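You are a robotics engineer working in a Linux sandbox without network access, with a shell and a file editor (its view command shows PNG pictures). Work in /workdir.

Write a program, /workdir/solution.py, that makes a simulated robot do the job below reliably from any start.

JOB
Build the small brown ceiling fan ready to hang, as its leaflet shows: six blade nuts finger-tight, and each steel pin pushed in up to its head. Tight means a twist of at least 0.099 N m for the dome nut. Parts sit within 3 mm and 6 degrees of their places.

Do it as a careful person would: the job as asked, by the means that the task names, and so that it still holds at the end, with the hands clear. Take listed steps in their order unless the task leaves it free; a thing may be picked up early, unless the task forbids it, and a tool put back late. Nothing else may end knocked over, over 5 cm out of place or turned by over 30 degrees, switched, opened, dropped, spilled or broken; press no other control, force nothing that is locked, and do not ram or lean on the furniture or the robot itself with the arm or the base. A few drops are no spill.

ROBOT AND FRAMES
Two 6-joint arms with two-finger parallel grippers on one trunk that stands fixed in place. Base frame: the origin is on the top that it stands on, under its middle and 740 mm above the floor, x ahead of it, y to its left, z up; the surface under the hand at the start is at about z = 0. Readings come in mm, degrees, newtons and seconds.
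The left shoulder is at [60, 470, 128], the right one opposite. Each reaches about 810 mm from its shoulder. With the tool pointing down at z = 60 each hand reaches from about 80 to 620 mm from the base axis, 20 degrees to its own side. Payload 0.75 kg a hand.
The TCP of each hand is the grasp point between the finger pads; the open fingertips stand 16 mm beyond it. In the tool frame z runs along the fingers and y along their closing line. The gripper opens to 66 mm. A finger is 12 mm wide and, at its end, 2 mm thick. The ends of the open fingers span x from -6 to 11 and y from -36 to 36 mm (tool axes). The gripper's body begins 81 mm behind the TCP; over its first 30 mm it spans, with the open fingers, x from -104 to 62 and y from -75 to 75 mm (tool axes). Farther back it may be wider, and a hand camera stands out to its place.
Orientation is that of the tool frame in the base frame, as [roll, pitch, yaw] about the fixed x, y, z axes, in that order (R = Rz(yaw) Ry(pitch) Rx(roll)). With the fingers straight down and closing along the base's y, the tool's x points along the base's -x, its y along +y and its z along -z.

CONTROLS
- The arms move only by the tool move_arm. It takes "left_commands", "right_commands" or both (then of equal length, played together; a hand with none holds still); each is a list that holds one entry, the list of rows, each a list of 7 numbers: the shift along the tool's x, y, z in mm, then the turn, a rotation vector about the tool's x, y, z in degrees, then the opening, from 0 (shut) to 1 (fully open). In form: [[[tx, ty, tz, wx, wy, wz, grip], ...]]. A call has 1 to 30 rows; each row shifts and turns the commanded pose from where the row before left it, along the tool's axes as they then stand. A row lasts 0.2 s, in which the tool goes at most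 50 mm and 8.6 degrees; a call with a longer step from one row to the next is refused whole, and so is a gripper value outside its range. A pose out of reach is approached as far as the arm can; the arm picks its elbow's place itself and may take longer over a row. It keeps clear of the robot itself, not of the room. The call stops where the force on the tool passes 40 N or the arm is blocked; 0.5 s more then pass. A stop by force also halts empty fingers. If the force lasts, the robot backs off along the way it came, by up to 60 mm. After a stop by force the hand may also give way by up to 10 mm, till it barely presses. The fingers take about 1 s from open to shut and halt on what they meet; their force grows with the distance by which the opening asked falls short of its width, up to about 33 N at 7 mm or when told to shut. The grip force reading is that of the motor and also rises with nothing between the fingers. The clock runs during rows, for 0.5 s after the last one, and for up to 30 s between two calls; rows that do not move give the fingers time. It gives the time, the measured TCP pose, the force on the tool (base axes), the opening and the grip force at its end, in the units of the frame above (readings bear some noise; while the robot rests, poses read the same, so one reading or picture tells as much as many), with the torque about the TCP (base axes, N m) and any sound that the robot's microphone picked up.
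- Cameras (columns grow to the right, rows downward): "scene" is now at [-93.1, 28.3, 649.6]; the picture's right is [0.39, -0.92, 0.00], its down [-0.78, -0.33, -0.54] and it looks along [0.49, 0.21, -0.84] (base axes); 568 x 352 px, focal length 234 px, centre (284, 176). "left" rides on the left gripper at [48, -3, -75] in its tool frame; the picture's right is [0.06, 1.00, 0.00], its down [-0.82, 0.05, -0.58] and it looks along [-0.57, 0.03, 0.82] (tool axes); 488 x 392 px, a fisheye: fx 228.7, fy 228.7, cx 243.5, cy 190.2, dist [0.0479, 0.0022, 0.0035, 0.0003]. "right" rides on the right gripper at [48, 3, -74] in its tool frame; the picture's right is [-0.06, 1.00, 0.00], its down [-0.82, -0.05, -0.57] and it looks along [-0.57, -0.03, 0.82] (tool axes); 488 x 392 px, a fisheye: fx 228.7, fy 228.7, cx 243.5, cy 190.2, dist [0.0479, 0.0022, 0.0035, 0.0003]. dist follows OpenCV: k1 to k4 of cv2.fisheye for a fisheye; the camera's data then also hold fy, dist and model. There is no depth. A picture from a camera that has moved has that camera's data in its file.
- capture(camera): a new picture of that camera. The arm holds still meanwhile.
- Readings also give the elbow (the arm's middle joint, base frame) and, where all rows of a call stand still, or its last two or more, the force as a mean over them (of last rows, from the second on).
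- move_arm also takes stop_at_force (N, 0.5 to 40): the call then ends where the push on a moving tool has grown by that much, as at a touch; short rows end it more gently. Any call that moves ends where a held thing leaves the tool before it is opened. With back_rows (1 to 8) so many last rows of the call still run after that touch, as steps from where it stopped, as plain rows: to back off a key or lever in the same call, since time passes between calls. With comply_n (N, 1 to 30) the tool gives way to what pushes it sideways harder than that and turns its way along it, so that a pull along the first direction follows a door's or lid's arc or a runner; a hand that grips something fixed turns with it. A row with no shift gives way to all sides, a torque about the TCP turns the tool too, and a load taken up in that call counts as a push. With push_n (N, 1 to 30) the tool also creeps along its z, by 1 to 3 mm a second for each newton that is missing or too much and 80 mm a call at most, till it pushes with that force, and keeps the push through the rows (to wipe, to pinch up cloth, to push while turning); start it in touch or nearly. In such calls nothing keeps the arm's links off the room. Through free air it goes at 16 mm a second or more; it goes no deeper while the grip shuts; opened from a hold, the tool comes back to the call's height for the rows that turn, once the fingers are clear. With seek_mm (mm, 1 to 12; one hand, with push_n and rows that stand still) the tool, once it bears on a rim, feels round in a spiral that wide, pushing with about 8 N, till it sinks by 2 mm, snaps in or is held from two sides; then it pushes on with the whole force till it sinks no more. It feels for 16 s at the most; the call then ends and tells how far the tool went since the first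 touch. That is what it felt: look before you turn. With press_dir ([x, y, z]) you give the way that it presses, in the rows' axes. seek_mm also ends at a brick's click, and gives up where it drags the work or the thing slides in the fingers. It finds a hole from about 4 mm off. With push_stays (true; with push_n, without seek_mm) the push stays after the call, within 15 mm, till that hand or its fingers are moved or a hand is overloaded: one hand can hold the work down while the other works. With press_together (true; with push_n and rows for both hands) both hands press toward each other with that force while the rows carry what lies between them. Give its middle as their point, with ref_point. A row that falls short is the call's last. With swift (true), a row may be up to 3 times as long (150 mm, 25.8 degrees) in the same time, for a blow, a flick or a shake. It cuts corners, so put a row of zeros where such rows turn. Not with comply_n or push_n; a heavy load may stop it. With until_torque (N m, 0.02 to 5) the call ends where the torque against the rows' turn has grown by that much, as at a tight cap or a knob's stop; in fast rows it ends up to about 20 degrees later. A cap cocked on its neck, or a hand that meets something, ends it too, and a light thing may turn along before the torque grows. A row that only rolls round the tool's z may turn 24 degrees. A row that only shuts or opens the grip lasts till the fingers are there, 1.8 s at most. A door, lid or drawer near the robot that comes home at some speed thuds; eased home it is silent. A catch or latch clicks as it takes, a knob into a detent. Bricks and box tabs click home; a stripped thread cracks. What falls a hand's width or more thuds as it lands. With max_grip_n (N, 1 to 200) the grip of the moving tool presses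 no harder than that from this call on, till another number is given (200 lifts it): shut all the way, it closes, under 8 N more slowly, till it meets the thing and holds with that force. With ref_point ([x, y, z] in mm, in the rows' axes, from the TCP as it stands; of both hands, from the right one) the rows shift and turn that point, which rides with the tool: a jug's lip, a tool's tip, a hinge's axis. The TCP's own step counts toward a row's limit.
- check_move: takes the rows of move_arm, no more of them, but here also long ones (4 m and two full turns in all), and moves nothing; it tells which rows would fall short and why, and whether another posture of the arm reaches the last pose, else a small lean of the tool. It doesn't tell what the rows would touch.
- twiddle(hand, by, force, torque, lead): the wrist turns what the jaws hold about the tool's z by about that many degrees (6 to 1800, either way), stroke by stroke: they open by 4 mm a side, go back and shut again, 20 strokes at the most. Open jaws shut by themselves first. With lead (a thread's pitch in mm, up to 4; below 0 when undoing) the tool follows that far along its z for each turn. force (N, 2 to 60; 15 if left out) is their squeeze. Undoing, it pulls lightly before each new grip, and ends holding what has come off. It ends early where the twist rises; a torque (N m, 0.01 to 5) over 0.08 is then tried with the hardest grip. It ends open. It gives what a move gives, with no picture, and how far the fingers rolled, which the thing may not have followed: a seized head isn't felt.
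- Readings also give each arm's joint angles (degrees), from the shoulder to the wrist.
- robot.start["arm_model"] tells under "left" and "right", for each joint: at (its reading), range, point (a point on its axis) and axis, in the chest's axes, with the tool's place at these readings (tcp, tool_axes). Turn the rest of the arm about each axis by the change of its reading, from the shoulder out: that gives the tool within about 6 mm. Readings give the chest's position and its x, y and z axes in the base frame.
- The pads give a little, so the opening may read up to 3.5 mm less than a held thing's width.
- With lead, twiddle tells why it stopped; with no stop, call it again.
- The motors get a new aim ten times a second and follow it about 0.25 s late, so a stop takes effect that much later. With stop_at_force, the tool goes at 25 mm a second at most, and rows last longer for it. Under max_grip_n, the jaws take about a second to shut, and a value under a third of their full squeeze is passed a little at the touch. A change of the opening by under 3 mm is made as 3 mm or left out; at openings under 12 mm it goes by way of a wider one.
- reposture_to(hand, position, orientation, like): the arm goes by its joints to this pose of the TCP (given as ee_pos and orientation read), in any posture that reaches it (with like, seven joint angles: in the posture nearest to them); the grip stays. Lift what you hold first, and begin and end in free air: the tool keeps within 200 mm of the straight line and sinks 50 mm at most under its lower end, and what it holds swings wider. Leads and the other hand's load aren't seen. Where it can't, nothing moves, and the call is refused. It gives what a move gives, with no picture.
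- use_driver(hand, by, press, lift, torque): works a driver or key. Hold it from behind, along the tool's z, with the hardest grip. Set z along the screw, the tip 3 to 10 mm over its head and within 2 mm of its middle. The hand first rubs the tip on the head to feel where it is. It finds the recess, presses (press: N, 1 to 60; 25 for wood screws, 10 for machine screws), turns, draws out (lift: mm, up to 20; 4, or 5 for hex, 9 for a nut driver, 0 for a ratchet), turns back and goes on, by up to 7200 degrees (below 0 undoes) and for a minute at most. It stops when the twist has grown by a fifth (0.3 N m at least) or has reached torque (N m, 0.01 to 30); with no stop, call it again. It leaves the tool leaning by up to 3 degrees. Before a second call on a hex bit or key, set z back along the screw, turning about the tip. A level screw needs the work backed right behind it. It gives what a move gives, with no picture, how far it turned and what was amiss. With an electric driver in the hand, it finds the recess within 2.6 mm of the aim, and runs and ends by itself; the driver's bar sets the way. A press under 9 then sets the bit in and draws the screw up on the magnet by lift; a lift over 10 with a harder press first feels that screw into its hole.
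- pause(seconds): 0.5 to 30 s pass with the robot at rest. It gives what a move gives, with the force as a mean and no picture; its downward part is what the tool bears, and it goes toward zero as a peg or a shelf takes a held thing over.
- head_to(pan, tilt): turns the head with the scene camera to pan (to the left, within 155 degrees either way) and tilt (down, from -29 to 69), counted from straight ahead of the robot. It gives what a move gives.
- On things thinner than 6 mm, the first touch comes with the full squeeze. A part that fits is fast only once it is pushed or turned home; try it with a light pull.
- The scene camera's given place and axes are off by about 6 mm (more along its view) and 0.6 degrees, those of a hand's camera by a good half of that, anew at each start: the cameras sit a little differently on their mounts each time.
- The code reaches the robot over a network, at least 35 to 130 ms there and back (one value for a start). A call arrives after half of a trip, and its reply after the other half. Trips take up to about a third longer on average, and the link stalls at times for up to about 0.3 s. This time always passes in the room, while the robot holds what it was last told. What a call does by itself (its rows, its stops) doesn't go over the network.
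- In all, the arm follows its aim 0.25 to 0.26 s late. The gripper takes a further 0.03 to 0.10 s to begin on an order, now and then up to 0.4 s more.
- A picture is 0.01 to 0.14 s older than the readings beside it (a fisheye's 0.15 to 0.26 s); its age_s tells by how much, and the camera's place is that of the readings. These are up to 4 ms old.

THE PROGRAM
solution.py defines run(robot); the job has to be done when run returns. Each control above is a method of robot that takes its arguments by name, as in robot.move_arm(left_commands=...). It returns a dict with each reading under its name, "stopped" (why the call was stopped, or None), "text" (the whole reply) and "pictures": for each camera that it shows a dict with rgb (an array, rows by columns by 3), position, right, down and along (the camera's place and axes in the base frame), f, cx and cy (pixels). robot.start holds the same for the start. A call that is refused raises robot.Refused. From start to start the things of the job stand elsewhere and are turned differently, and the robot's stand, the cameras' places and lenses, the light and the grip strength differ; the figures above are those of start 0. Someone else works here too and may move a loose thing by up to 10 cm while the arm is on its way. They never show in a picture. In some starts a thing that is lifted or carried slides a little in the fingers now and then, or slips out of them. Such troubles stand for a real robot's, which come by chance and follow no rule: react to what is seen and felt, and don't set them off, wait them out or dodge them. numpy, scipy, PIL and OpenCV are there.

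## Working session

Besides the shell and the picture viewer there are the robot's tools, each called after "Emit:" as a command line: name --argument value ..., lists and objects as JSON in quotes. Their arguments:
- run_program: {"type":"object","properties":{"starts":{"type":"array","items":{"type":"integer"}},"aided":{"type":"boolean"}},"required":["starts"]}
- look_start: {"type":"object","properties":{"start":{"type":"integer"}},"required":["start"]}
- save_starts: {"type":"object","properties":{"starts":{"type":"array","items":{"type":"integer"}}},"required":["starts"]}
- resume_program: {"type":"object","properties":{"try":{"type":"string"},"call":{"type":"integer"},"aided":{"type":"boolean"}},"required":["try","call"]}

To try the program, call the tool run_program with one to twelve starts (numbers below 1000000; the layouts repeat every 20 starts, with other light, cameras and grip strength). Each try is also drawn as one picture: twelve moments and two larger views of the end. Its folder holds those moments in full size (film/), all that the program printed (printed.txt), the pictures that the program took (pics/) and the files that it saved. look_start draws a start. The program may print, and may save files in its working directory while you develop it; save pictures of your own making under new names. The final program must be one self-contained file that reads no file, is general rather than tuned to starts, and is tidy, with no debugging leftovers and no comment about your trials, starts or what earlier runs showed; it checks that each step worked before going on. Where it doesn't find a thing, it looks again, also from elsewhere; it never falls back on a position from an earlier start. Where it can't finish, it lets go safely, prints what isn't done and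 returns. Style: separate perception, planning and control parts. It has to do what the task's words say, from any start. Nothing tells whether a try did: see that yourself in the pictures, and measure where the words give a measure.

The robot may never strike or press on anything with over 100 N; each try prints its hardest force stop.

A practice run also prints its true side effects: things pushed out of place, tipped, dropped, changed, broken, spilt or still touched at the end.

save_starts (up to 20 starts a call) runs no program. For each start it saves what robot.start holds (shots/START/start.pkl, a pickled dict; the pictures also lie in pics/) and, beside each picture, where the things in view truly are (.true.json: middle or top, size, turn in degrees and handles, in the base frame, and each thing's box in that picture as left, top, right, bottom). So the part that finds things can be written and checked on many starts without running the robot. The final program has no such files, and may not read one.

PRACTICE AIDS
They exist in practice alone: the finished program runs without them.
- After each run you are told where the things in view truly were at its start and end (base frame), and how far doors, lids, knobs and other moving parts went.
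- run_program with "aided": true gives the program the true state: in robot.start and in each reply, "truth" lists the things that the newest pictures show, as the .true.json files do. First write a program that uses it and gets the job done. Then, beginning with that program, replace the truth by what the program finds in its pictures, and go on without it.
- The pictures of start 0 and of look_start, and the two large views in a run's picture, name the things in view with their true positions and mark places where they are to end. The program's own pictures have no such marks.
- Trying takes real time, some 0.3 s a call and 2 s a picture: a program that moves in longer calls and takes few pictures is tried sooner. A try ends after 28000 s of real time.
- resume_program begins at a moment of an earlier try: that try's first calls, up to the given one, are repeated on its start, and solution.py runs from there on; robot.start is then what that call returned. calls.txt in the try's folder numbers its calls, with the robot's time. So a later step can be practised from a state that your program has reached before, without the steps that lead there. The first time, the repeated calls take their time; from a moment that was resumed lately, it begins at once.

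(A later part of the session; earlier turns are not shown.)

```bash
cd /workdir; wc -l src/*.py; cat /tmp/dry.txt | tail -80; ls runs | tail -12
```

```text
   233 src/a_geometry.py
   167 src/b_parts.py
   328 src/c_vision.py
   189 src/d_chain.py
   182 src/e_scene.py
   165 src/f_planning.py
   201 src/g_grasps.py
   182 src/h_control.py
   157 src/i_survey.py
   237 src/j_handling.py
   344 src/k_job.py
  2385 total
    l:pin(446,416)l36/h-89 c1.8 ->l38/h-78 q[-27   7 107 -46  68  72]
    see 1 l45/h0 d180
    l:bell(242,334)l52/h59 c0.6 ->l52/h0 q[ -68    2  114   57   60 -105]
    l:trim(220,40)l43/h45 c1.1 ->l44/h15 q[ -67    7  100   43   74 -101]
    l:cup (241,451)l54/h89 c0.9 ->l55/h-14 q[-70  -3 109  55  55 -88]
    l:shac(364,381)l24/h11 c1.0 ->l25/h0 q[-57   5  67  18  96 -58]
    see 1 l45/h-100 d180
    l:pin(485,417)l29/h-87 c1.6 ->l30/h-89 q[-33  -3  84 -28  83  52]
    see 1 l45/h0 d179
    l:reel(310,-10)l55/h-15 c0.3 ->l35/h90 q[ -33   -2   80  -32   84 -129]
    l:pin(525,417)l29/h-88 c1.9 ->l30/h-89 q[-33  -1  76 -28  90  49]
    see 1 l45/h0 d129
   
025_start14 FAIL no way to move the blade aside cpu 10 parks ['l:nut(']
    l:blad(362,-13)l0/h2 c0.5 ->l0/h179 q[-65   5 111   2  64 117]
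    l:nut(487,270)l0/h-156 c0.3 ; l:nut(464,76)l0/h-165 c0.9 ; l:nut(422,86)l19/h168 c5.1 ->put(300,-10)
025_start15 FAIL no way to move the blade aside cpu 15 parks ['l:bell', 'l:nut(']
    l:bell(158,223)l24/h60 c0.6 ->put(170,-80) l:blad(343,-2)l9/h-3 c0.6 ->l9/h179 q[-60   8 108  -8  69 126]
    l:nut(492,304)l0/h175 c1.7 ; l:nut(369,393)l0/h-134 c0.2 ; l:nut(407,95)l19/h-36 c5.8 ->put(300,-10)
025_start16 OK cpu 37 parks ['l:nut(', 'r:blad', 'l:nut(', 'l:reel', 'r:blad', 'l:nut(', 'l:nut(']
    l:blad(306,-4)l0/h4 c0.5 ->l0/h-179 q[-67   4 112   1  60 113]
    l:nut(471,312)l0/h-144 c0.3 ; l:nut(441,259)l0/h-141 c0.2 ; l:nut(399,89)l19/h-25 c4.1 ->put(290,-10) r:blad(359,-110)l0/h0 c0.4 ->put(190,-19) l:blad(190,-19)l0/h89 c2.7 ->l0/h-59 q[-53  40  56   1  81   6]
    l:nut(290,-10)l0/h-45 c0.1 ; l:nut(390,228)l19/h40 c0.7 ->put(470,200) l:nut(470,200)l0/h-160 c0.4 ; l:reel(418,336)l43/h90 c3.4 ->put(200,40) r:blad(346,-219)l0/h-3 c0.3 ->put(250,-90) l:blad(250,-90)l9/h0 c1.3 ->l9/h60 q[ -39   12  102   12   64 -104]
    l:nut(439,129)l9/h174 c1.0 ->put(470,200) l:nut(470,200)l0/h-175 c0.1 ; l:nut(486,40)l24/h-84 c1.5 ->put(470,110) l:nut(470,110)l0/h-165 c0.2 ; l:rod(373,491)l11/h-90 c0.3 ->l11/h-89 q[-47   6  72  -7  89  41]
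    see 1 l45/h-100 d179
    l:pin(428,410)l36/h-89 c1.8 ->l38/h-79 q[-30   5 110 -42  61  73]
    see 1 l45/h0 d179
    l:bell(162,288)l52/h30 c0.8 ->l52/h0 q[ -73    2  116   61   57 -104]
    l:trim(288,303)l50/h15 c2.0 ->l50/h-14 q[-69  -7 121  58  44 -88]
    l:cup (221,449)l55/h89 c1.1 ->l54/h-14 q[-74  -3 110  59  52 -88]
    l:shac(358,367)l34/h25 c0.8 ->l34/h0 q[-66   0  77  32  84 -64]
    see 1 l45/h-100 d180
    l:pin(468,411)l29/h-87 c1.7 ->l29/h-89 q[-37  -5  87 -23  76  53]
    see 1 l45/h0 d179
    l:reel(200,40)l45/h59 c1.8 ->l45/h90 q[ -33   -8   92  -38   69 -120]
    l:pin(508,410)l29/h-88 c1.9 ->l29/h-89 q[-37  -4  79 -23  83  50]
    see 1 l45/h0 d130
   
025_start17 FAIL no free way for the arm cpu 20 parks ['r:nut(', 'r:nut(']
    r:nut(411,74)l42/h84 c1.3 ->put(170,-90) r:nut(410,111)l54/h105 c4.5 ->put(160,40) l:blad(343,-1)l0/h1 c0.7 ->l0/h179 q[-65   5 111   1  63 116]
    l:nut(426,254)l0/h-153 c0.2 ; l:nut(452,194)l0/h-163 c0.2 ; l:blad(361,-115)l29/h-2 c5.1 ->l29/h-60 q[-51  20  94  -7  35  16]
    l:nut(480,139)l0/h-145 c0.3 ; l:nut(160,40)l0/h-125 c0.2 ; l:trim(361,242)l24/h-104 c0.7
025_start18 OK cpu 26 parks ['l:nut(', 'l:reel', 'r:blad', 'l:nut(', 'l:nut(']
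    l:blad(385,1)l0/h-1 c0.9 ->l0/h-179 q[-65   4 111  -1  63 118]
    l:nut(456,238)l0/h-160 c0.2 ; l:nut(446,86)l0/h-51 c1.8 ; l:blad(361,-109)l29/h-1 c3.8 ->l29/h-59 q[-50  20  94 -10  36  19]
    l:nut(463,187)l0/h-162 c0.3 ; l:nut(406,227)l19/h-140 c0.7 ->put(290,0) l:nut(290,0)l0/h-30 c0.1 ; l:reel(427,338)l44/h90 c3.0 ->put(210,40) r:blad(413,-251)l0/h-7 c0.3 ->put(250,-80) l:blad(250,-80)l0/h0 c1.0 ->l0/h60 q[-32  12 101  -1  66 -90]
    l:nut(436,154)l19/h-174 c1.3 ->put(290,0) l:nut(290,0)l0/h-30 c0.1 ; l:nut(469,136)l9/h-15 c0.8 ->put(310,-20) l:nut(310,-20)l0/h-50 c0.2 ; l:rod(380,492)l11/h89 c0.3 ->l11/h-89 q[-46   7  70  -9  93  46]
    see 1 l45/h-100 d180
    l:pin(436,413)l36/h-88 c1.8 ->l38/h-79 q[-29   6 109 -44  64  78]
    see 1 l45/h0 d180
    l:bell(213,316)l52/h59 c0.5 ->l51/h0 q[-71   2 115  59  58 -99]
    l:trim(344,348)l43/h15 c2.4 ->l43/h-14 q[-65  -6 116  45  47 -72]
    l:cup (263,452)l55/h90 c0.6 ->l55/h0 q[-73   5  99  57  68 -90]
    l:shac(372,430)l24/h-7 c1.7 ->l24/h0 q[-59   5  68  20  93 -53]
    see 1 l45/h-100 d179
    l:pin(477,413)l29/h-88 c1.6 ->l29/h-89 q[-35  -4  86 -25  80  58]
    see 1 l45/h0 d180
    l:reel(210,40)l45/h44 c0.9 ->l45/h90 q[ -31   -7   90  -40   73 -115]
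    l:pin(517,413)l29/h-87 c1.9 ->l29/h-89 q[-35  -3  77 -25  86  55]
    see 1 l29/h0 d130
   
025_start19 OK cpu 27 parks ['r:blad', 'l:reel', 'r:blad', 'l:nut(', 'l:nut(']
    l:blad(329,-5)l0/h-3 c0.5 ->l0/h179 q[-65   5 111   1  64 110]
    l:nut(405,368)l0/h-28 c1.2 ; l:nut(460,288)l0/h-62 c0.2 ; r:blad(346,-116)l0/h1 c0.4 ->put(230,-20) l:blad(230,-20)l0/h0 c0.4 ->l0/h-60 q[-52  42  52   1  86   3]
    l:nut(459,209)l0/h-178 c0.3 ; l:nut(489,88)l0/h-140 c1.1 ; l:reel(430,333)l43/h90 c3.3 ->put(210,40) r:blad(413,-259)l0/h-13 c0.3 ->put(250,-80) l:blad(250,-80)l0/h0 c0.9 ->l0/h59 q[-33  13 101   1  67 -98]
    l:nut(441,171)l19/h-157 c1.0 ->put(310,-10) l:nut(310,-10)l0/h-24 c0.2 ; l:nut(434,66)l34/h-140 c3.4 ->put(310,-10) l:nut(310,-10)l0/h59 c0.2 ; l:rod(385,487)l11/h89 c0.2 ->l11/h-90 q[-46   8  69  -7  94  38]
    see 1 l45/h-100 d180
    l:pin(441,407)l36/h-90 c1.8 ->l38/h-79 q[-29   7 108 -42  65  70]
    see 1 l45/h0 d180
    l:bell(199,313)l59/h-150 c0.8 ->l59/h-90 q[-28   0 123 -74  53 105]
    l:trim(317,310)l50/h15 c2.5 ->l50/h-15 q[-67  -5 120  58  46 -91]
    l:cup (227,457)l55/h-119 c1.1 ->l55/h-105 q[-26   9  94 -56  74  90]
    l:shac(357,428)l25/h0 c1.8 ->l24/h179 q[-61   5  69  23  93 119]
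    see 1 l45/h-99 d179
    l:pin(481,408)l29/h-90 c1.6 ->l30/h-90 q[-36  -3  85 -23  80  50]
    see 1 l45/h0 d179
    l:reel(210,40)l45/h44 c1.0 ->l45/h89 q[ -32   -6   90  -38   73 -123]
    l:pin(521,408)l29/h-91 c1.9 ->l30/h-90 q[-36  -2  77 -23  87  47]
    see 1 l45/h0 d130
   
025_start15
025_start16
025_start17
025_start18
025_start19
025_start4
026_start0
026_start1
026_start2
026_start3
026_start8
026_start9
```

```bash
cd /workdir; cat src/k_job.py
```

```text
# ======================================================================================
# The job: the leaflet's steps, each checked before the next
# ======================================================================================

STROKE, PITCH, NUT_OPENING, LIGHT_GRIP = 300.0, 1.25, 25.0, 6
LEAST_TWIST, AIMED_TWIST = 0.135, 0.17


class Fetching(Handling):
    """Gets parts into the left hand, and moves those aside that would be in the way or out of its reach."""

    def persist(self, step, *arguments, tries=6):
        """Do a step, and after a trouble clear up and do it again."""
        for attempt in range(tries):
            try:
                while self.lost:
                    thing = self.lost.pop()
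                    self.go_home(self.right)
                    self.search(thing.kind, thing.middle)
                return step(*arguments)
            except (Trouble, self.robot.Refused) as trouble:
                print(f"trouble: {trouble}")
                if attempt == tries - 1:
                    raise Trouble(str(trouble))
                if isinstance(trouble, Missing):
                    self.forget(trouble.thing)
                for arm in (self.left, self.right):
                    if not arm.at_home:
                        self.withdraw(arm)

    def shadow(self, joints, droops=(0, 10)):
        """The lumps that blades will fill, level or drooping, with some room round them."""
        poses = [self.motor.T @ joint.seat @ shift(2, y) @ turn(y=droop)
                 for joint in joints for y in (-3, 3) for droop in droops]
        return [(lump, T) for T in poses for lump in BLADE.lumps]

    def plan(self, arm, thing, ends):
        start = Place(thing.T, thing.kind.period)
        return plan_transfer(arm.planner, thing.kind, start, ends, self.room.obstacles([thing]), arm.q)

    def takers(self, thing, obstacles):
        return [arm for arm in (self.left, self.right) if can_take(arm.planner, thing, obstacles, arm.q)]

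    def park(self, thing, depth=0):
        """Move a part to a free spot from which the left arm can take it. Move first what keeps the hands off it."""
        room, arms = self.room, self.takers(thing, self.room.obstacles([thing]))
        lumps = room.fixtures + room.boards + room.holders + lumps_of(room.things) + self.shadow(self.open_joints)
        later = room.obstacles([thing], self.shadow(self.open_joints, [0]) if thing.kind is not BLADE else ())
        spots = itertools.islice(free_spots(thing.kind, lumps, thing.T[:3, 3]), 40 if arms else 0)
        for spot in spots:
            start = Place(spot.T, thing.kind.period)
            if not any(best_stance(self.left.planner, thing.kind, [start], grasp, later, self.left.q)
                       for grasp in GRASPS[thing.kind] if grasp.mounts and grasp.cost < 0.4):
                continue
            for arm in arms:
                if self.plan(arm, thing, [spot]):
                    return self.relocate(arm, thing, spot)
        for other in sorted(room.loose(), key=lambda t: distance(t.T, thing.T))[1:6]:
            if depth < 2 and not arms and self.takers(thing, room.obstacles([thing, other])):
                return self.park(other, depth + 1)
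        raise Trouble(f"no way to move the {thing.kind.name} aside")

    def relocate(self, arm, thing, spot):
        if arm is self.right:
            self.call_right_arm()
        plan = self.plan(arm, thing, [spot])
        if not plan:
            raise Trouble(f"no way to move the {thing.kind.name} aside")
        self.take(arm, thing, plan[0])
        self.put(arm, plan[1])
        self.go_home(self.right)

    def put_down(self, arm):
        """Lay whatever a hand holds on a free spot."""
        room, thing = self.room, arm.hold.thing
        lumps = room.fixtures + room.boards + room.holders + lumps_of(room.others(thing))
        spots = free_spots(thing.kind, lumps + self.shadow(self.open_joints), thing.T[:3, 3])
        for spot in itertools.islice(spots, 60):
            stance = best_stance(arm.planner, thing.kind, [spot], arm.hold.grasp, room.obstacles([thing]), arm.q)
            if stance:
                return self.put(arm, stance)
        raise Trouble(f"no room to put the {thing.kind.name} down")

    def empty_hands(self):
        for arm in (self.right, self.left):
            if arm.hold:
                self.put_down(arm)
            self.go_home(self.right)

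    def clear_for(self, joint):
        """Move aside what a blade would cover."""
        self.empty_hands()
        room, shadow = self.room, Obstacles(self.shadow([joint]))

        def covered(thing):
            gap = shadow.gap_to(thing)
            later = room.obstacles(room.loose(), self.shadow([joint], [0]))
            return gap < 8 or gap < 120 and not can_take(self.left.planner, thing, later, self.left.q)

        for _ in range(len(room.things)):
            thing = next((t for t in room.loose() if t.kind is not BLADE and covered(t)), None)
            if not thing:
                return
            self.park(thing)

    def fetch(self, joint, host):
        """Take a part for a joint. Gives its seat in the host's frame, turned as the hand can best reach it."""
        arm, kind, ends = self.left, joint.kind, [joint.place(host)]
        self.empty_hands()
        for _ in range(5):
            things = self.room.loose(kind) or self.search(kind)
            if not things:
                raise Trouble(f"no {kind.name} is to be found")
            covered = Obstacles(self.shadow(self.open_joints) or self.room.fixtures)
            things.sort(key=lambda t: covered.gap_to(t) if kind is NUT else np.linalg.norm(t.middle - arm.chain.shoulder))
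            for thing in things:
                if kind is ROD:
                    self.find_holes(thing)
                plan = self.plan(arm, thing, ends)
                if plan:
                    self.take(arm, thing, plan[0])
                    return joint.seat @ pose(R=(inv(ends[0].T) @ plan[1].T)[:3, :3])
            self.park(things[0])
        raise Trouble(f"no way to fetch the {kind.name}")

    def find_holes(self, rod):
        """Look at the standing rod from several sides to tell which way its cross holes run."""
        views = [self.look_at(self.left, apply(rod.T, (0, 0, 60)), 150, ranked(yaw, 45)) for yaw in (-125, -65)]
        rod.T = drilled(rod.T, ROD_BORES, [view for view in views if view], range(0, 180, 2))


class Assembly(Fetching):
    """Builds the fan."""

    def __init__(self, robot):
        super().__init__(robot)
        self.open_joints, self.seated, self.done = [joint for joint, _ in BLADE_JOINTS], {}, []
        self.friction = [0.065]

    def host_of(self, joint):
        return next(t for t in self.room.things if t.fitted and t.kind is joint.host)

    def seat(self, joint, thing):
        """Count a part as one of the fan's."""
        host, A = self.host_of(joint), carried(inv(joint.seat))
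        thing.T, thing.fitted, thing.play = host.T @ joint.seat, True, joint.play + A @ host.play @ A.T
        self.seated[joint] = thing

    def inspect(self, joint):
        """Where a part sits, from its seat and in the seat's axes. A part that is not there counts as missing."""
        arm, thing, host = self.left, self.seated[joint], self.host_of(joint)
        way = joint.seat[:3, :3].T @ joint.way
        for k, side in enumerate((joint.side, (-40, 45), (-100, 30))):
            target = apply(host.T @ joint.seat, (0, 0, 12))
            view = self.look_at(arm, target, 130, ranked(*side)) if side else arm.look()
            if view:
                seat = self.see_host(host, view) @ joint.seat
                near, far = (joint.play + np.diag(np.r_[s * way, 0, 0, spin * (joint.period == 180)] ** 2)
                             for s, spin in ((1.5, 2), (8, 12)))
                found = fit_near_or_far(thing.kind.mesh, seat, near, far, view, blockers_of(self.room.others(thing)))
                if convincing(found, thing.kind):
                    return difference(seat, found.T)
        del self.seated[joint]
        raise Missing(thing)

    def reseat(self, joint, off):
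        """Take hold of a part that sits proud or turned, and bring it home."""
        arm, thing, host = self.left, self.seated[joint], self.host_of(joint)
        thing.T = nudged(host.T @ joint.seat, off)
        place, obstacles = joint.place(host, 3), self.room.obstacles([thing])
        place.T = thing.T
        stances = [best_stance(arm.planner, thing.kind, [place], grasp, obstacles, arm.q)
                   for grasp in GRASPS[thing.kind] if grasp.mounts]
        if not any(stances):
            raise Trouble(f"the {thing.kind.name} cannot be reached to set it right")
        stance = min(filter(None, stances), key=lambda s: s.cost + s.grasp.cost)
        goal = host.T @ joint.seat @ inv(thing.T) @ stance.T
        self.take(arm, thing, stance)
        try:
            arm.line(pose(thing.T[:3, 3], goal[:3, :3]) @ inv(arm.hold.T), 3, touching=True)
            self.advance(arm, goal, unit(place.way), -2.5)
        finally:
            self.let_go(arm)
            self.seat(joint, thing)

    def mount(self, joint):
        arm, host = self.left, self.host_of(joint)
        if joint not in self.seated:
            seat = self.fetch(joint, host)
            thing = arm.hold.thing
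            self.insert(arm, joint, host, seat)
            self.seat(joint, thing)
            self.let_go(arm)
            self.seat(joint, thing)
        for _ in range(4):
            off = self.inspect(joint)
            proud = joint.seat[:3, :3] @ off[:3] @ joint.way
            if proud < {PIN: 1.0, BLADE: 4.5}.get(joint.kind, 2.0) and (joint.period != 180 or abs(off[5]) < 3.5):
                return
            self.reseat(joint, off)
        raise Trouble(f"the {joint.kind.name} does not sit in its place")

    def start_nut(self, joint):
        """Set a nut on its stud with the wrist wound back, and give it a first turn."""
        arm, motor = self.left, self.motor
        seat = self.fetch(joint, motor)
        nut = arm.hold.thing
        seat = seat @ turn(z=arm.chain.solve(motor.T @ seat @ inv(arm.hold.T))[5] + STROKE / 2)
        goal = self.align(arm, motor, seat, joint.peek) @ seat
        self.poise(arm, goal, (joint.depth + 4) * EZ, joint.tip, 0.4)
        self.advance(arm, goal, EZ, joint.depth - 4)
        arm.roll(STROKE, max_grip_n=LIGHT_GRIP)
        arm.hold = None
        self.seat(joint, nut)
        nut.T = moved(nut.T, (joint.depth - 3) * EZ)
        arm.relax()

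    def sight_nut(self, joint):
        """Look at a nut from between the open fingers. Gives its seat, turned as the nut is, and its height over it."""
        arm, nut = self.left, self.seated[joint]
        over = pose(nut.T[:3, 3] + (FINGERTIP + 8) * EZ, pointing())
        if distance(arm.tool, over) > 15:
            over = over @ turn(z=-STROKE / 2 - arm.chain.solve(over)[5])
            arm.grip = NUT_OPENING / FULL_OPENING
            self.go_to(arm, moved(over, APPROACH * EZ))
            arm.line(moved(over, 6 * EZ), 8)
        arm.roll(-STROKE / 2 - arm.q[5], NUT_OPENING, rest=1)
        view = arm.look()
        seat = self.see_fan(view) @ joint.seat
        height = (nut.T - self.motor.T @ joint.seat)[2, 3]
        guesses = [on_table(moved(seat, height * EZ) @ turn(z=yaw), 0.5, 6, 2.0, 0.5) for yaw in range(0, 60, 15)]
        found = fit(NUT.mesh, guesses, [view], blockers_of(self.room.others(nut)))
        if not convincing(found, NUT) or found.contrast < 0.25:
            del self.seated[joint]
            raise Missing(nut)
        height = max(0.0, (found.T - seat)[2, 3])
        nut.T = moved(self.motor.T @ joint.seat, height * EZ)
        return pose((*found.T[:2, 3], seat[2, 3]), level(found.T)[:3, :3]), height

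    def close_in(self, seat, tips, pad):
        """Bring the open fingers beside a nut's flats, with their tips that high over the seat."""
        arm = self.left
        yaw = heading(-arm.tool[:3, 0])
        yaw += wrap(heading(seat[:3, 0]) - yaw, NUT.period) if pad else 0
        tool = pose(apply(seat, tips * EZ), pointing(yaw)) @ shift(-pad, 0, -FINGERTIP)
        if pad:
            arm.line(moved(tool, 2.5 * EZ), 3)
        arm.settle(tool, FINGERTIP * EZ, EZ, 0.7, slack=0.3)
        arm.relax()

    def run_down(self, joint, seat, height):
        """Give a nut some long, light strokes. Tells whether it has met the blade."""
        arm, nut = self.left, self.seated[joint]
        self.close_in(seat, max(height + 1.7, 4.9), 0)
        for stroke in range(3):
            if stroke:
                arm.roll(-STROKE / 2 - arm.q[5], NUT_OPENING - 4)
                self.friction.append(-arm.twist)
            pace = dict(rate=24, until_torque=0.08) if height > 3 else dict(rate=12, until_torque=0.04)
            stopped = arm.roll(STROKE / 2 - arm.q[5], 0, max_grip_n=LIGHT_GRIP, **pace)
            height = max(0.0, height - PITCH * (arm.q[5] + STROKE / 2) / 360)
            nut.T = moved(self.motor.T @ joint.seat, height * EZ)
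            if stopped:
                return True
        return False

    def tighten(self, joint, seat):
        """Grip a nut hard and turn it in small steps. Tells whether it became tight."""
        arm, nut = self.left, self.seated[joint]
        self.close_in(seat, 2.8, 4)
        width, twists = arm.open_to(0, max_grip_n=200), [0.0, 0.0]
        for _ in range(18):
            arm.roll(2.5, rest=2)
            twists.append(arm.twist - np.median(self.friction))
            width = min(width, arm.width)
            if np.mean(twists[-3:]) > AIMED_TWIST or arm.width > width + 0.7:
                break
        nut.T = pose((self.motor.T @ joint.seat)[:3, 3], level(arm.tool)[:3, :3])
        arm.relax()
        arm.open_to(NUT_OPENING)
        return np.convolve(twists, np.ones(3) / 3, "valid").max() > LEAST_TWIST

    def screw_on(self, joint):
        arm, met = self.left, False
        if joint not in self.seated:
            self.start_nut(joint)
        for _ in range(12):
            seat, height = self.sight_nut(joint)
            if met and height < 3 and self.tighten(joint, seat):
                self.seated[joint].firm = True
                return arm.line(moved(arm.tool, APPROACH * EZ), 9)
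            met = self.run_down(joint, seat, height)
        raise Trouble("the nut does not become tight")

    def check_blade(self, joint):
        """See that a blade lies level under its nuts."""
        blade, seat = self.seated[joint], self.motor.T @ joint.seat
        view = self.look_at(self.left, apply(seat, (60, 0, 0)), 220, ranked(heading(seat[:3, 0]) + 90, 15))
        seen = self.see_fan(view) @ joint.seat
        found = fit(BLADE.mesh, [(seen, joint.play)], [view], blockers_of(self.room.others(blade)))
        off = difference(seen, found.T)
        if not convincing(found, BLADE) or np.linalg.norm(off[3:]) > 5:
            raise Trouble("the blade does not lie level")
        blade.T, blade.firm = nudged(self.motor.T @ joint.seat, off), True

    def fix_blade(self, joint, nuts):
        self.persist(self.clear_for, joint)
        self.persist(self.mount, joint)
        self.open_joints.remove(joint)
        blade = self.seated[joint]
        blade.T = blade.T @ shift(x=14) @ turn(y=9) @ shift(x=-14)
        for nut in nuts:
            self.persist(self.screw_on, nut)
            self.seat(joint, blade)
        self.persist(self.check_blade, joint)
        self.done += [joint, *nuts]

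    def build(self):
        self.persist(self.survey, tries=3)
        for joint, nuts in BLADE_JOINTS:
            self.fix_blade(joint, nuts)
        for joint in HANGER_JOINTS:
            self.persist(self.mount, joint)
            self.done.append(joint)

    def finish(self):
        """Leave the hands empty and clear of the work."""
        for step in (self.empty_hands, lambda: self.go_home(self.left)):
            try:
                self.persist(step, tries=2)
            except Trouble as trouble:
                print(f"could not clear the hands: {trouble}")


def run(robot):
    job = Assembly(robot)
    try:
        job.build()
    except Trouble as trouble:
        joints = [j for joint, nuts in BLADE_JOINTS for j in (joint, *nuts)] + HANGER_JOINTS
        print(f"Stopped, as {trouble}. Not done:", ", ".join(j.kind.name for j in joints if j not in job.done))
    job.finish()
```

```bash
cd /workdir; cat src/a_geometry.py src/b_parts.py
```

```text
import itertools
from functools import lru_cache

import cv2
import numpy as np
from scipy.spatial import ConvexHull
from scipy.spatial.distance import cdist
from scipy.spatial.transform import Rotation

# ======================================================================================
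# Geometry: poses are 4 x 4 matrices, lengths are in mm and angles in degrees
# ======================================================================================

EX, EY, EZ = np.eye(3)


def unit(v):
    v = np.asarray(v, float)
    return v / np.maximum(np.linalg.norm(v, axis=-1, keepdims=True), 1e-12)


def rot(vector):
    return Rotation.from_rotvec(np.array(vector, float), degrees=True).as_matrix()


def rotvec(R):
    return Rotation.from_matrix(R).as_rotvec(degrees=True)


def pose(p=(0, 0, 0), R=None):
    T = np.eye(4)
    T[:3, 3] = p
    if R is not None:
        T[:3, :3] = R
    return T


def shift(x=0.0, y=0.0, z=0.0):
    return pose((x, y, z))


def turn(x=0.0, y=0.0, z=0.0):
    return pose(R=rot((x, y, z)))


def inv(T):
    return pose(-T[:3, :3].T @ T[:3, 3], T[:3, :3].T)


def apply(T, points):
    return np.asarray(points, float) @ T[:3, :3].T + T[:3, 3]


def moved(T, vector):
    """T shifted along the outer frame's axes."""
    return pose(vector) @ T


def nudged(T, step):
    """T shifted and turned along its own axes by a six-vector."""
    return T @ pose(step[:3], rot(step[3:]))


def difference(A, B):
    """The six-vector that nudges A to B."""
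    D = inv(A) @ B
    return np.r_[D[:3, 3], rotvec(D[:3, :3])]


def distance(A, B):
    return float(np.linalg.norm(A[:3, 3] - B[:3, 3]))


def angle_between(a, b):
    return float(np.degrees(np.arccos(np.clip(unit(a) @ unit(b), -1, 1))))


def heading(v):
    return float(np.degrees(np.arctan2(v[1], v[0])))


def wrap(angle, period=360.0):
    return (angle + period / 2) % period - period / 2


def swing(a, b):
    """The smallest rotation that takes direction a to direction b."""
    return rot(unit(np.cross(a, b)) * angle_between(a, b))


def blend(A, B, s):
    R = A[:3, :3] @ rot(s * rotvec(A[:3, :3].T @ B[:3, :3]))
    return pose((1 - s) * A[:3, 3] + s * B[:3, 3], R)


def carried(T):
    """The matrix that rewrites a six-vector from the axes of T into the outer ones."""
    R = T[:3, :3]
    return np.block([[R, np.radians(np.cross(T[:3, 3], R.T).T)], [0 * R, R]])


def spread(sigmas, frame=None, thing=None):
    """Covariance of the pose of a thing that may shift and turn along the axes of a frame."""
    A = np.eye(6) if frame is None else carried(inv(thing) @ frame)
    return A @ np.diag(np.square(sigmas)) @ A.T


def tilt_of(T):
    return angle_between(T[:3, 2], EZ)


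def ramp(x, low, high):
    return np.clip((x - low) / (high - low), 0, 1)


def pointing(yaw=0.0, lean=0.0):
    """Tool attitude: fingers down, then leaning forward along the heading yaw."""
    return rot(yaw * EZ) @ rot(-lean * EY) @ np.diag([-1.0, 1.0, -1.0])


class Mesh:
    """A shape as triangles (to hide things) and edges (to be sought in pictures).

    An edge is a row of: two ends, the normals of its two faces, its kind and its paint.
    """

    SMOOTH, CREASE, MARK = 0, 1, 2

    def __init__(self, triangles=None, edges=None):
        self.triangles = np.zeros((0, 3, 3)) if triangles is None else triangles
        self.edges = np.zeros((0, 14)) if edges is None else edges

    def __add__(self, other):
        return Mesh(np.vstack([self.triangles, other.triangles]), np.vstack([self.edges, other.edges]))

    def at(self, T):
        e = self.edges
        R = T[:3, :3]
        edges = np.c_[apply(T, e[:, :3]), apply(T, e[:, 3:6]), e[:, 6:9] @ R.T, e[:, 9:12] @ R.T, e[:, 12:]]
        return Mesh(apply(T, self.triangles), edges)

    def plain(self):
        """The same shape, only hiding things."""
        return Mesh(self.triangles)

    def keep(self, test):
        """The same shape with only those edges whose middles pass the test."""
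        return Mesh(self.triangles, self.edges[test((self.edges[:, :3] + self.edges[:, 3:6]) / 2)])

    @staticmethod
    def solid(points, faces, paint):
        triangles = points[faces]
        normals = unit(np.cross(triangles[:, 1] - triangles[:, 0], triangles[:, 2] - triangles[:, 0]))
        sides = {}
        for k, face in enumerate(faces):
            for i in range(3):
                sides.setdefault(tuple(sorted((face[i], face[i - 1]))), []).append(k)
        index = np.array([[*ends, *pair] for ends, pair in sides.items() if len(pair) == 2])
        a, b, m, n = points[index[:, 0]], points[index[:, 1]], normals[index[:, 2]], normals[index[:, 3]]
        bend = (m * n).sum(1)
        edges = np.c_[a, b, m, n, bend < 0.8, np.full(len(a), paint)]
        return Mesh(triangles, edges[(bend < 0.9999) & (np.linalg.norm(a - b, axis=1) > 0.05)])


def lathe(profile, paint, sides=32):
    """A turned shape; its (radius, height) profile runs outward, up and inward again."""
    r, z = np.array(profile, float).T
    a = np.arange(sides) * 2 * np.pi / sides
    r = np.maximum(r, 0.01)[:, None] * (1 + (np.pi / sides) ** 2 / 3 * (sides > 8))
    points = np.stack([r * np.cos(a), r * np.sin(a), z[:, None] + 0 * a], -1).reshape(-1, 3)
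    faces = []
    for i in range(len(z) - 1):
        upper = 0 if i == len(z) - 2 and tuple(profile[0]) == tuple(profile[-1]) else i + 1
        for j in range(sides):
            k = (j + 1) % sides
            faces += [(i * sides + j, i * sides + k, upper * sides + k),
                      (i * sides + j, upper * sides + k, upper * sides + j)]
    return Mesh.solid(points, np.array(faces), paint)


def hull(points, paint):
    points = np.array(points, float)
    found = ConvexHull(points)
    faces = found.simplices.copy()
    t = points[faces]
    inward = (np.cross(t[:, 1] - t[:, 0], t[:, 2] - t[:, 0]) * found.equations[:, :3]).sum(1) < 0
    faces[inward] = faces[inward, ::-1]
    return Mesh.solid(points, faces, paint)


def box(xs, ys, zs, paint):
    return hull([(x, y, z) for x in xs for y in ys for z in zs], paint)


def mark(points, normals, paint):
    """The border of a hole or a stripe on a surface; it runs anticlockwise round its paint."""
    a = np.array(points, float)
    n = np.broadcast_to(np.array(normals, float), a.shape)
    b = np.roll(a, -1, 0)
    return Mesh(edges=np.c_[a, b, n, unit(np.cross(b - a, n)), np.tile([Mesh.MARK, paint], (len(a), 1))])


def hole(radius, paint, barrel=None):
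    """A round hole facing +z: in a plane, or across a barrel of that radius whose axis is y."""
    a = np.arange(20) * np.pi / 10
    x, y = radius * np.cos(a), radius * np.sin(a)
    if barrel is None:
        return mark(np.c_[x, y, 0 * a], EZ, paint)
    z = np.sqrt(barrel ** 2 - x ** 2)
    return mark(np.c_[x, y, z], np.c_[x, 0 * a, z] / barrel, paint)


def thinned(points, spacing):
    """One of the points from each cell of a grid."""
    return points[np.unique(np.round(points / spacing), axis=0, return_index=True)[1]]


class Lump:
    """A convex body: the planes of its faces, and points strewn over them."""

    def __init__(self, points, spacing=7.0):
        found = ConvexHull(points)
        bounds = np.vstack([np.c_[np.eye(3), -points.max(0)], np.c_[-np.eye(3), points.min(0)]])
        self.planes = np.unique(np.vstack([found.equations, bounds]).round(4), axis=0)
        self.corners = points[found.vertices]
        self.middle = (points.min(0) + points.max(0)) / 2
        self.radius = np.linalg.norm(points - self.middle, axis=1).max()
        strewn = []
        for corners in points[found.simplices]:
            n = int(np.linalg.norm(corners - np.roll(corners, 1, 0), axis=1).max() / spacing * 1.5) + 1
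            i, j = np.triu_indices(n + 1)
            strewn.append(np.c_[i, j - i, n - j] @ corners / n)
        self.skin = np.vstack([self.corners, thinned(np.vstack(strewn), spacing)])


# ======================================================================================
# The parts of the kit and the shape of the hand
# ======================================================================================

BROWN, STEEL, BRASS, BLACK, CREAM, SHADE = range(6)

DECK, STUD_TOP, STUD_RADIUS, STUD_SIDE = 72.0, 88.5, 68.48, 22.25
COLLAR, SPINDLE_TOP = 110.0, 138.0
PLATE, ROD_LENGTH, PIN_LENGTH = 6.4, 190.0, 38.0
ROD_HOLES, SHACKLE_HOLES = (15.0, 177.0), (15.0, 50.0)
SPINDLE_BORES, ROD_BORES = [(COLLAR + ROD_HOLES[0], 7.5)], list(zip(ROD_HOLES, (14, 10)))
FINGERTIP, FULL_OPENING = 16.0, 66.0


def drum(*levels, sides=16):
    """Corners of a convex turned lump, from (radius, height) pairs."""
    a = np.arange(sides) * 2 * np.pi / sides
    return np.vstack([np.c_[r * np.cos(a), r * np.sin(a), z + 0 * a] for r, z in levels])


def brick(xs, ys, zs):
    return np.array([(x, y, z) for x in xs for y in ys for z in zs], float)


def mirrored(points):
    return np.array([(x, side * y, z) for x, y, z in points for side in (-1, 1)], float)


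def cross_hole(height, barrel, paint=SHADE):
    return sum((hole(3.2, paint, barrel).at(shift(z=height) @ turn(x=a)) for a in (90, -90)), Mesh())


class Kind:
    """A kind of part: its looks, the convex lumps that it fills, its symmetry about z and how clearly it shows."""

    def __init__(self, name, paint, mesh, lumps, core, period=0, clarity=1.0):
        self.name, self.paint, self.mesh, self.period, self.clarity = name, paint, mesh, period, clarity
        self.lumps = [Lump(points) for points in lumps]
        self.core = np.array(core, float)
        self.skin = np.vstack([lump.skin for lump in self.lumps])
        self.middle = (self.skin.min(0) + self.skin.max(0)) / 2
        self.radius = np.linalg.norm(self.skin - self.middle, axis=1).max()


def stud_pairs():
    """Seats of the blades in the motor's frame."""
    return [turn(z=a) @ shift(STUD_RADIUS, 0, DECK) for a in (180, 300, 60)]


def make_motor():
    mesh = lathe([(0, 30), (66, 30), (70, 58), (88, 64), (88, DECK), (50, DECK), (50, 86), (30, 95), (12, 98),
                  (12, COLLAR), (0, COLLAR)], BROWN, 48).keep(lambda p: p[:, 2] > 62)
    mesh += lathe([(0, COLLAR), (7.5, COLLAR), (7.5, SPINDLE_TOP - 1.7), (5.8, SPINDLE_TOP), (0, SPINDLE_TOP)],
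                  STEEL, 24) + cross_hole(COLLAR + ROD_HOLES[0], 7.5)
    lumps = [drum((74.5, 0), (74.5, 62), sides=32), drum((88.3, 62), (88.3, DECK), sides=32),
             drum((50, DECK), (50, 86), (30, 95), (12, 98)), drum((12, 98), (12, COLLAR)),
             drum((7.5, COLLAR), (7.5, SPINDLE_TOP))]
    height = STUD_TOP - DECK
    stud = lathe([(0, 0), (3.75, 0), (3.75, height - 1), (2.75, height), (0, height)], STEEL, 12)
    for seat in stud_pairs():
        for y in (-STUD_SIDE, STUD_SIDE):
            mesh += stud.at(seat @ shift(y=y))
            lumps.append(apply(seat @ shift(y=y), drum((3.75, 0), (3.75, height), sides=8)))
    return Kind("motor", BROWN, mesh, lumps, drum((80, DECK), (55, 74), (25, 90), sides=9), 120)


def make_blade():
    plate = brick((-11.8, 14), (-33, 33), (0, PLATE))
    neck = mirrored([(12, 10.5, 0), (12, 10.5, 5), (25.5, 10.5, 16.5), (59, 10.5, 16.5), (104, 10.5, 6.6),
                     (104, 10.5, 0)])
    rim = [(60, 30), (70, 36), (209, 40), (225, 34), (232, 12)]
    vane = mirrored([(x, y, z) for x, y in rim for z in (0, 1)] + [(62, 10, 5.5), (228, 10, 5.5)])
    mesh = hull(plate, BROWN) + hull(neck, BROWN) + hull(vane, BROWN)
    for side in (-1, 1):
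        mesh += hole(4.1, SHADE).at(shift(0, side * STUD_SIDE, PLATE))
        mesh += mark([(x, 6 * side + y, 5.5) for x, y in ((125, -1.35), (212, -1.35), (212, 1.35), (125, 1.35))],
                     EZ, BRASS)
    core = mirrored([(0, 12, 4), (0, 29, 4), (25, 4, 9), (45, 4, 9)] + [(x, 26, 2) for x in range(75, 226, 30)])
    return Kind("blade", BROWN, mesh, [plate, neck, vane], core, 360)


def make_nut():
    dome = [(6.25 * np.cos(a), 8.75 + 6.25 * np.sin(a)) for a in np.linspace(0, np.pi / 2, 7)]
    mesh = lathe([(0, 0), (7.5, 0), (7.5, 8.7), (0, 8.7)], BRASS, 6) + lathe([(0, 8.7)] + dome, BRASS, 16)
    return Kind("nut", BRASS, mesh, [drum((7.5, 0), (7.5, 8.7), (3.5, 15), sides=8)],
                drum((3, 5), (2, 10), sides=3), 60)


def make_rod():
    mesh = lathe([(0, 0), (14, 0), (14, 36), (10, 36), (10, ROD_LENGTH - 1.5), (8.5, ROD_LENGTH), (0, ROD_LENGTH)],
                 BROWN) + cross_hole(ROD_HOLES[0], 14) + cross_hole(ROD_HOLES[1], 10, STEEL)
    return Kind("rod", BROWN, mesh, [drum((14, 0), (14, 36)), drum((10, 36), (10, ROD_LENGTH))],
                [(0, 0, z) for z in range(10, 190, 17)], 180)


def make_pin():
    """The pin's origin is under its head, and z runs to its point."""
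    mesh = lathe([(0, -9.5), (5.4, -9.5), (6.25, -8.65), (6.25, 0), (3, 0), (3, 34.7), (0.8, PIN_LENGTH),
                  (0, PIN_LENGTH)], STEEL, 16)
    lumps = [drum((6.25, -9.5), (6.25, 0), sides=8), drum((3, 0), (3, PIN_LENGTH), sides=6)]
    return Kind("pin", STEEL, mesh, lumps, [(0, 0, z) for z in (-7, -5, -3, 5, 13, 21, 29)])


def make_bell():
    mesh = lathe([(42, 0), (45, 0), (33, 43), (17, 52), (17, 66), (11, 66), (11, 49), (31, 41), (42, 0)], BROWN)
    return Kind("bell canopy", BROWN, mesh, [drum((45, 0), (33, 43), (17, 52)), drum((17, 52), (17, 66))],
                drum((36, 14), (29, 40), (15, 58), sides=6))


def make_ring():
    mesh = lathe([(11, 0), (18, 0), (18, 12), (11, 12), (11, 0)], CREAM).plain()
    face = mark(drum((18.05, 0), sides=32), EZ, CREAM) + mark(drum((11.03, 0), sides=32)[::-1], EZ, CREAM)
    mesh += face.at(shift(z=12)) + face.at(turn(x=180))
    return Kind("trim ring", CREAM, mesh, [drum((18, 0), (18, 12))], drum((14.5, 10), sides=8))


def make_cup():
    mesh = lathe([(11, 0), (17, 0), (17, 12), (44, 38.6), (44, 54), (41, 54), (41, 39), (14.6, 13.6), (11, 13.6),
                  (11, 0)], BROWN)
    return Kind("cup canopy", BROWN, mesh, [drum((17, 0), (17, 12)), drum((17, 12), (44, 38.6), (44, 54))],
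                drum((38, 48), (24, 26), sides=8))


def make_shackle():
    mesh = lathe([(0, 0), (14, 0), (14, 29.5), (0, 29.5)], STEEL) + cross_hole(SHACKLE_HOLES[0], 14)
    for side in (-1, 1):
        mesh += box((-12, 12), (10.5 * side, 14 * side), (29, 61), STEEL)
        slope = hull(mirrored([(side * x, 14, z) for x, z in ((0, 29), (14, 29), (14, 42), (0, 31))]), STEEL)
        mesh += slope.keep(lambda p: abs(p[:, 0]) > 1)
        for y in (-14, 10.5):
            mesh += hole(3.2, SHADE).at(shift(0, side * y, SHACKLE_HOLES[1]) @ turn(x=90 * side))
    lumps = [drum((14, 0), (14, 29)), brick((-14, 14), (-14, 14), (29, 42)), brick((-12, 12), (-14, 14), (42, 61))]
    return Kind("shackle", STEEL, mesh, lumps, drum((7, 34), (9, 46), (11, 58), sides=4), 180, 0.7)


def make_reel():
    half = [(4.3, 9.5), (13, 9.5), (15, 8.2), (15, 6), (11, 2.2)]
    profile = [(r, -z) for r, z in half] + half[::-1] + [(4.3, -9.5)]
    return Kind("reel", BLACK, lathe(profile, BLACK, 24), [drum((15, -9.5), (15, 9.5))],
                drum((8, -4), (8, 4), sides=4))


MOTOR, BLADE, NUT, ROD, PIN = make_motor(), make_blade(), make_nut(), make_rod(), make_pin()
BELL, RING, CUP, SHACKLE, REEL = make_bell(), make_ring(), make_cup(), make_shackle(), make_reel()

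KIT = {BLADE: 3, ROD: 1, BELL: 1, CUP: 1, RING: 1, REEL: 1, PIN: 3, NUT: 6, SHACKLE: 1}

# The ways in which each part may rest: its pose over the table, the turn that repeats it, and the lumps of its holder
RESTS = {kind: [(np.eye(4), kind.period, [])] for kind in (MOTOR, BLADE, BELL, CUP, RING, SHACKLE, NUT)}
RESTS[ROD] = [(shift(z=10), 180, [Lump(brick((-23, 23), (-23, 23), (0, 10))), Lump(drum((7, 10), (7, 38)))])]
RESTS[PIN] = [(shift(z=14.3) @ turn(x=90), 360, [Lump(brick((-22, 22), (-40, 11), (0, 8)))])]
RESTS[REEL] = [(shift(z=23) @ turn(x=90), 180, [Lump(brick((-19, 19), (-16, 16), (0, 13)))]), (shift(z=9.5), 0, [])]

# A finger's sections along the tool's z: z, x from and to, y from and to (beyond half the opening)
FINGER = np.array([(16, -1, 9.8, 0, 2), (0, -6.6, 12.5, 1.4, 9), (-38, -20, 20, 5, 27), (-53, -26, 29, 6.5, 35),
                   (-62, -24, 26, 2, 40), (-79, -20, 20, 0, 42)], float)
FINGER_EDGES = np.array([(9.6, -0.15, 15.8), (-0.8, -0.15, 16), (-26, 6.7, -54.9), (18.3, 6.1, -38.2),
                         (21, 28.9, -45.2)])
HAND_BODY = [brick((-18, 18), (-76, 76), (-103, -79)), brick((18, 62), (-23, 23), (-100, -78)),
             brick((-106, -18), (-23, 23), (-138, -98)), drum((38, -103), (38, -200), sides=10)]


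def finger_corners(width, side):
    return np.array([(x, side * (y + width / 2), z) for z, x0, x1, y0, y1 in FINGER
                     for x, y in ((x0, y0), (x1, y0), (x1, y1), (x0, y1))]).reshape(-1, 4, 3)
```

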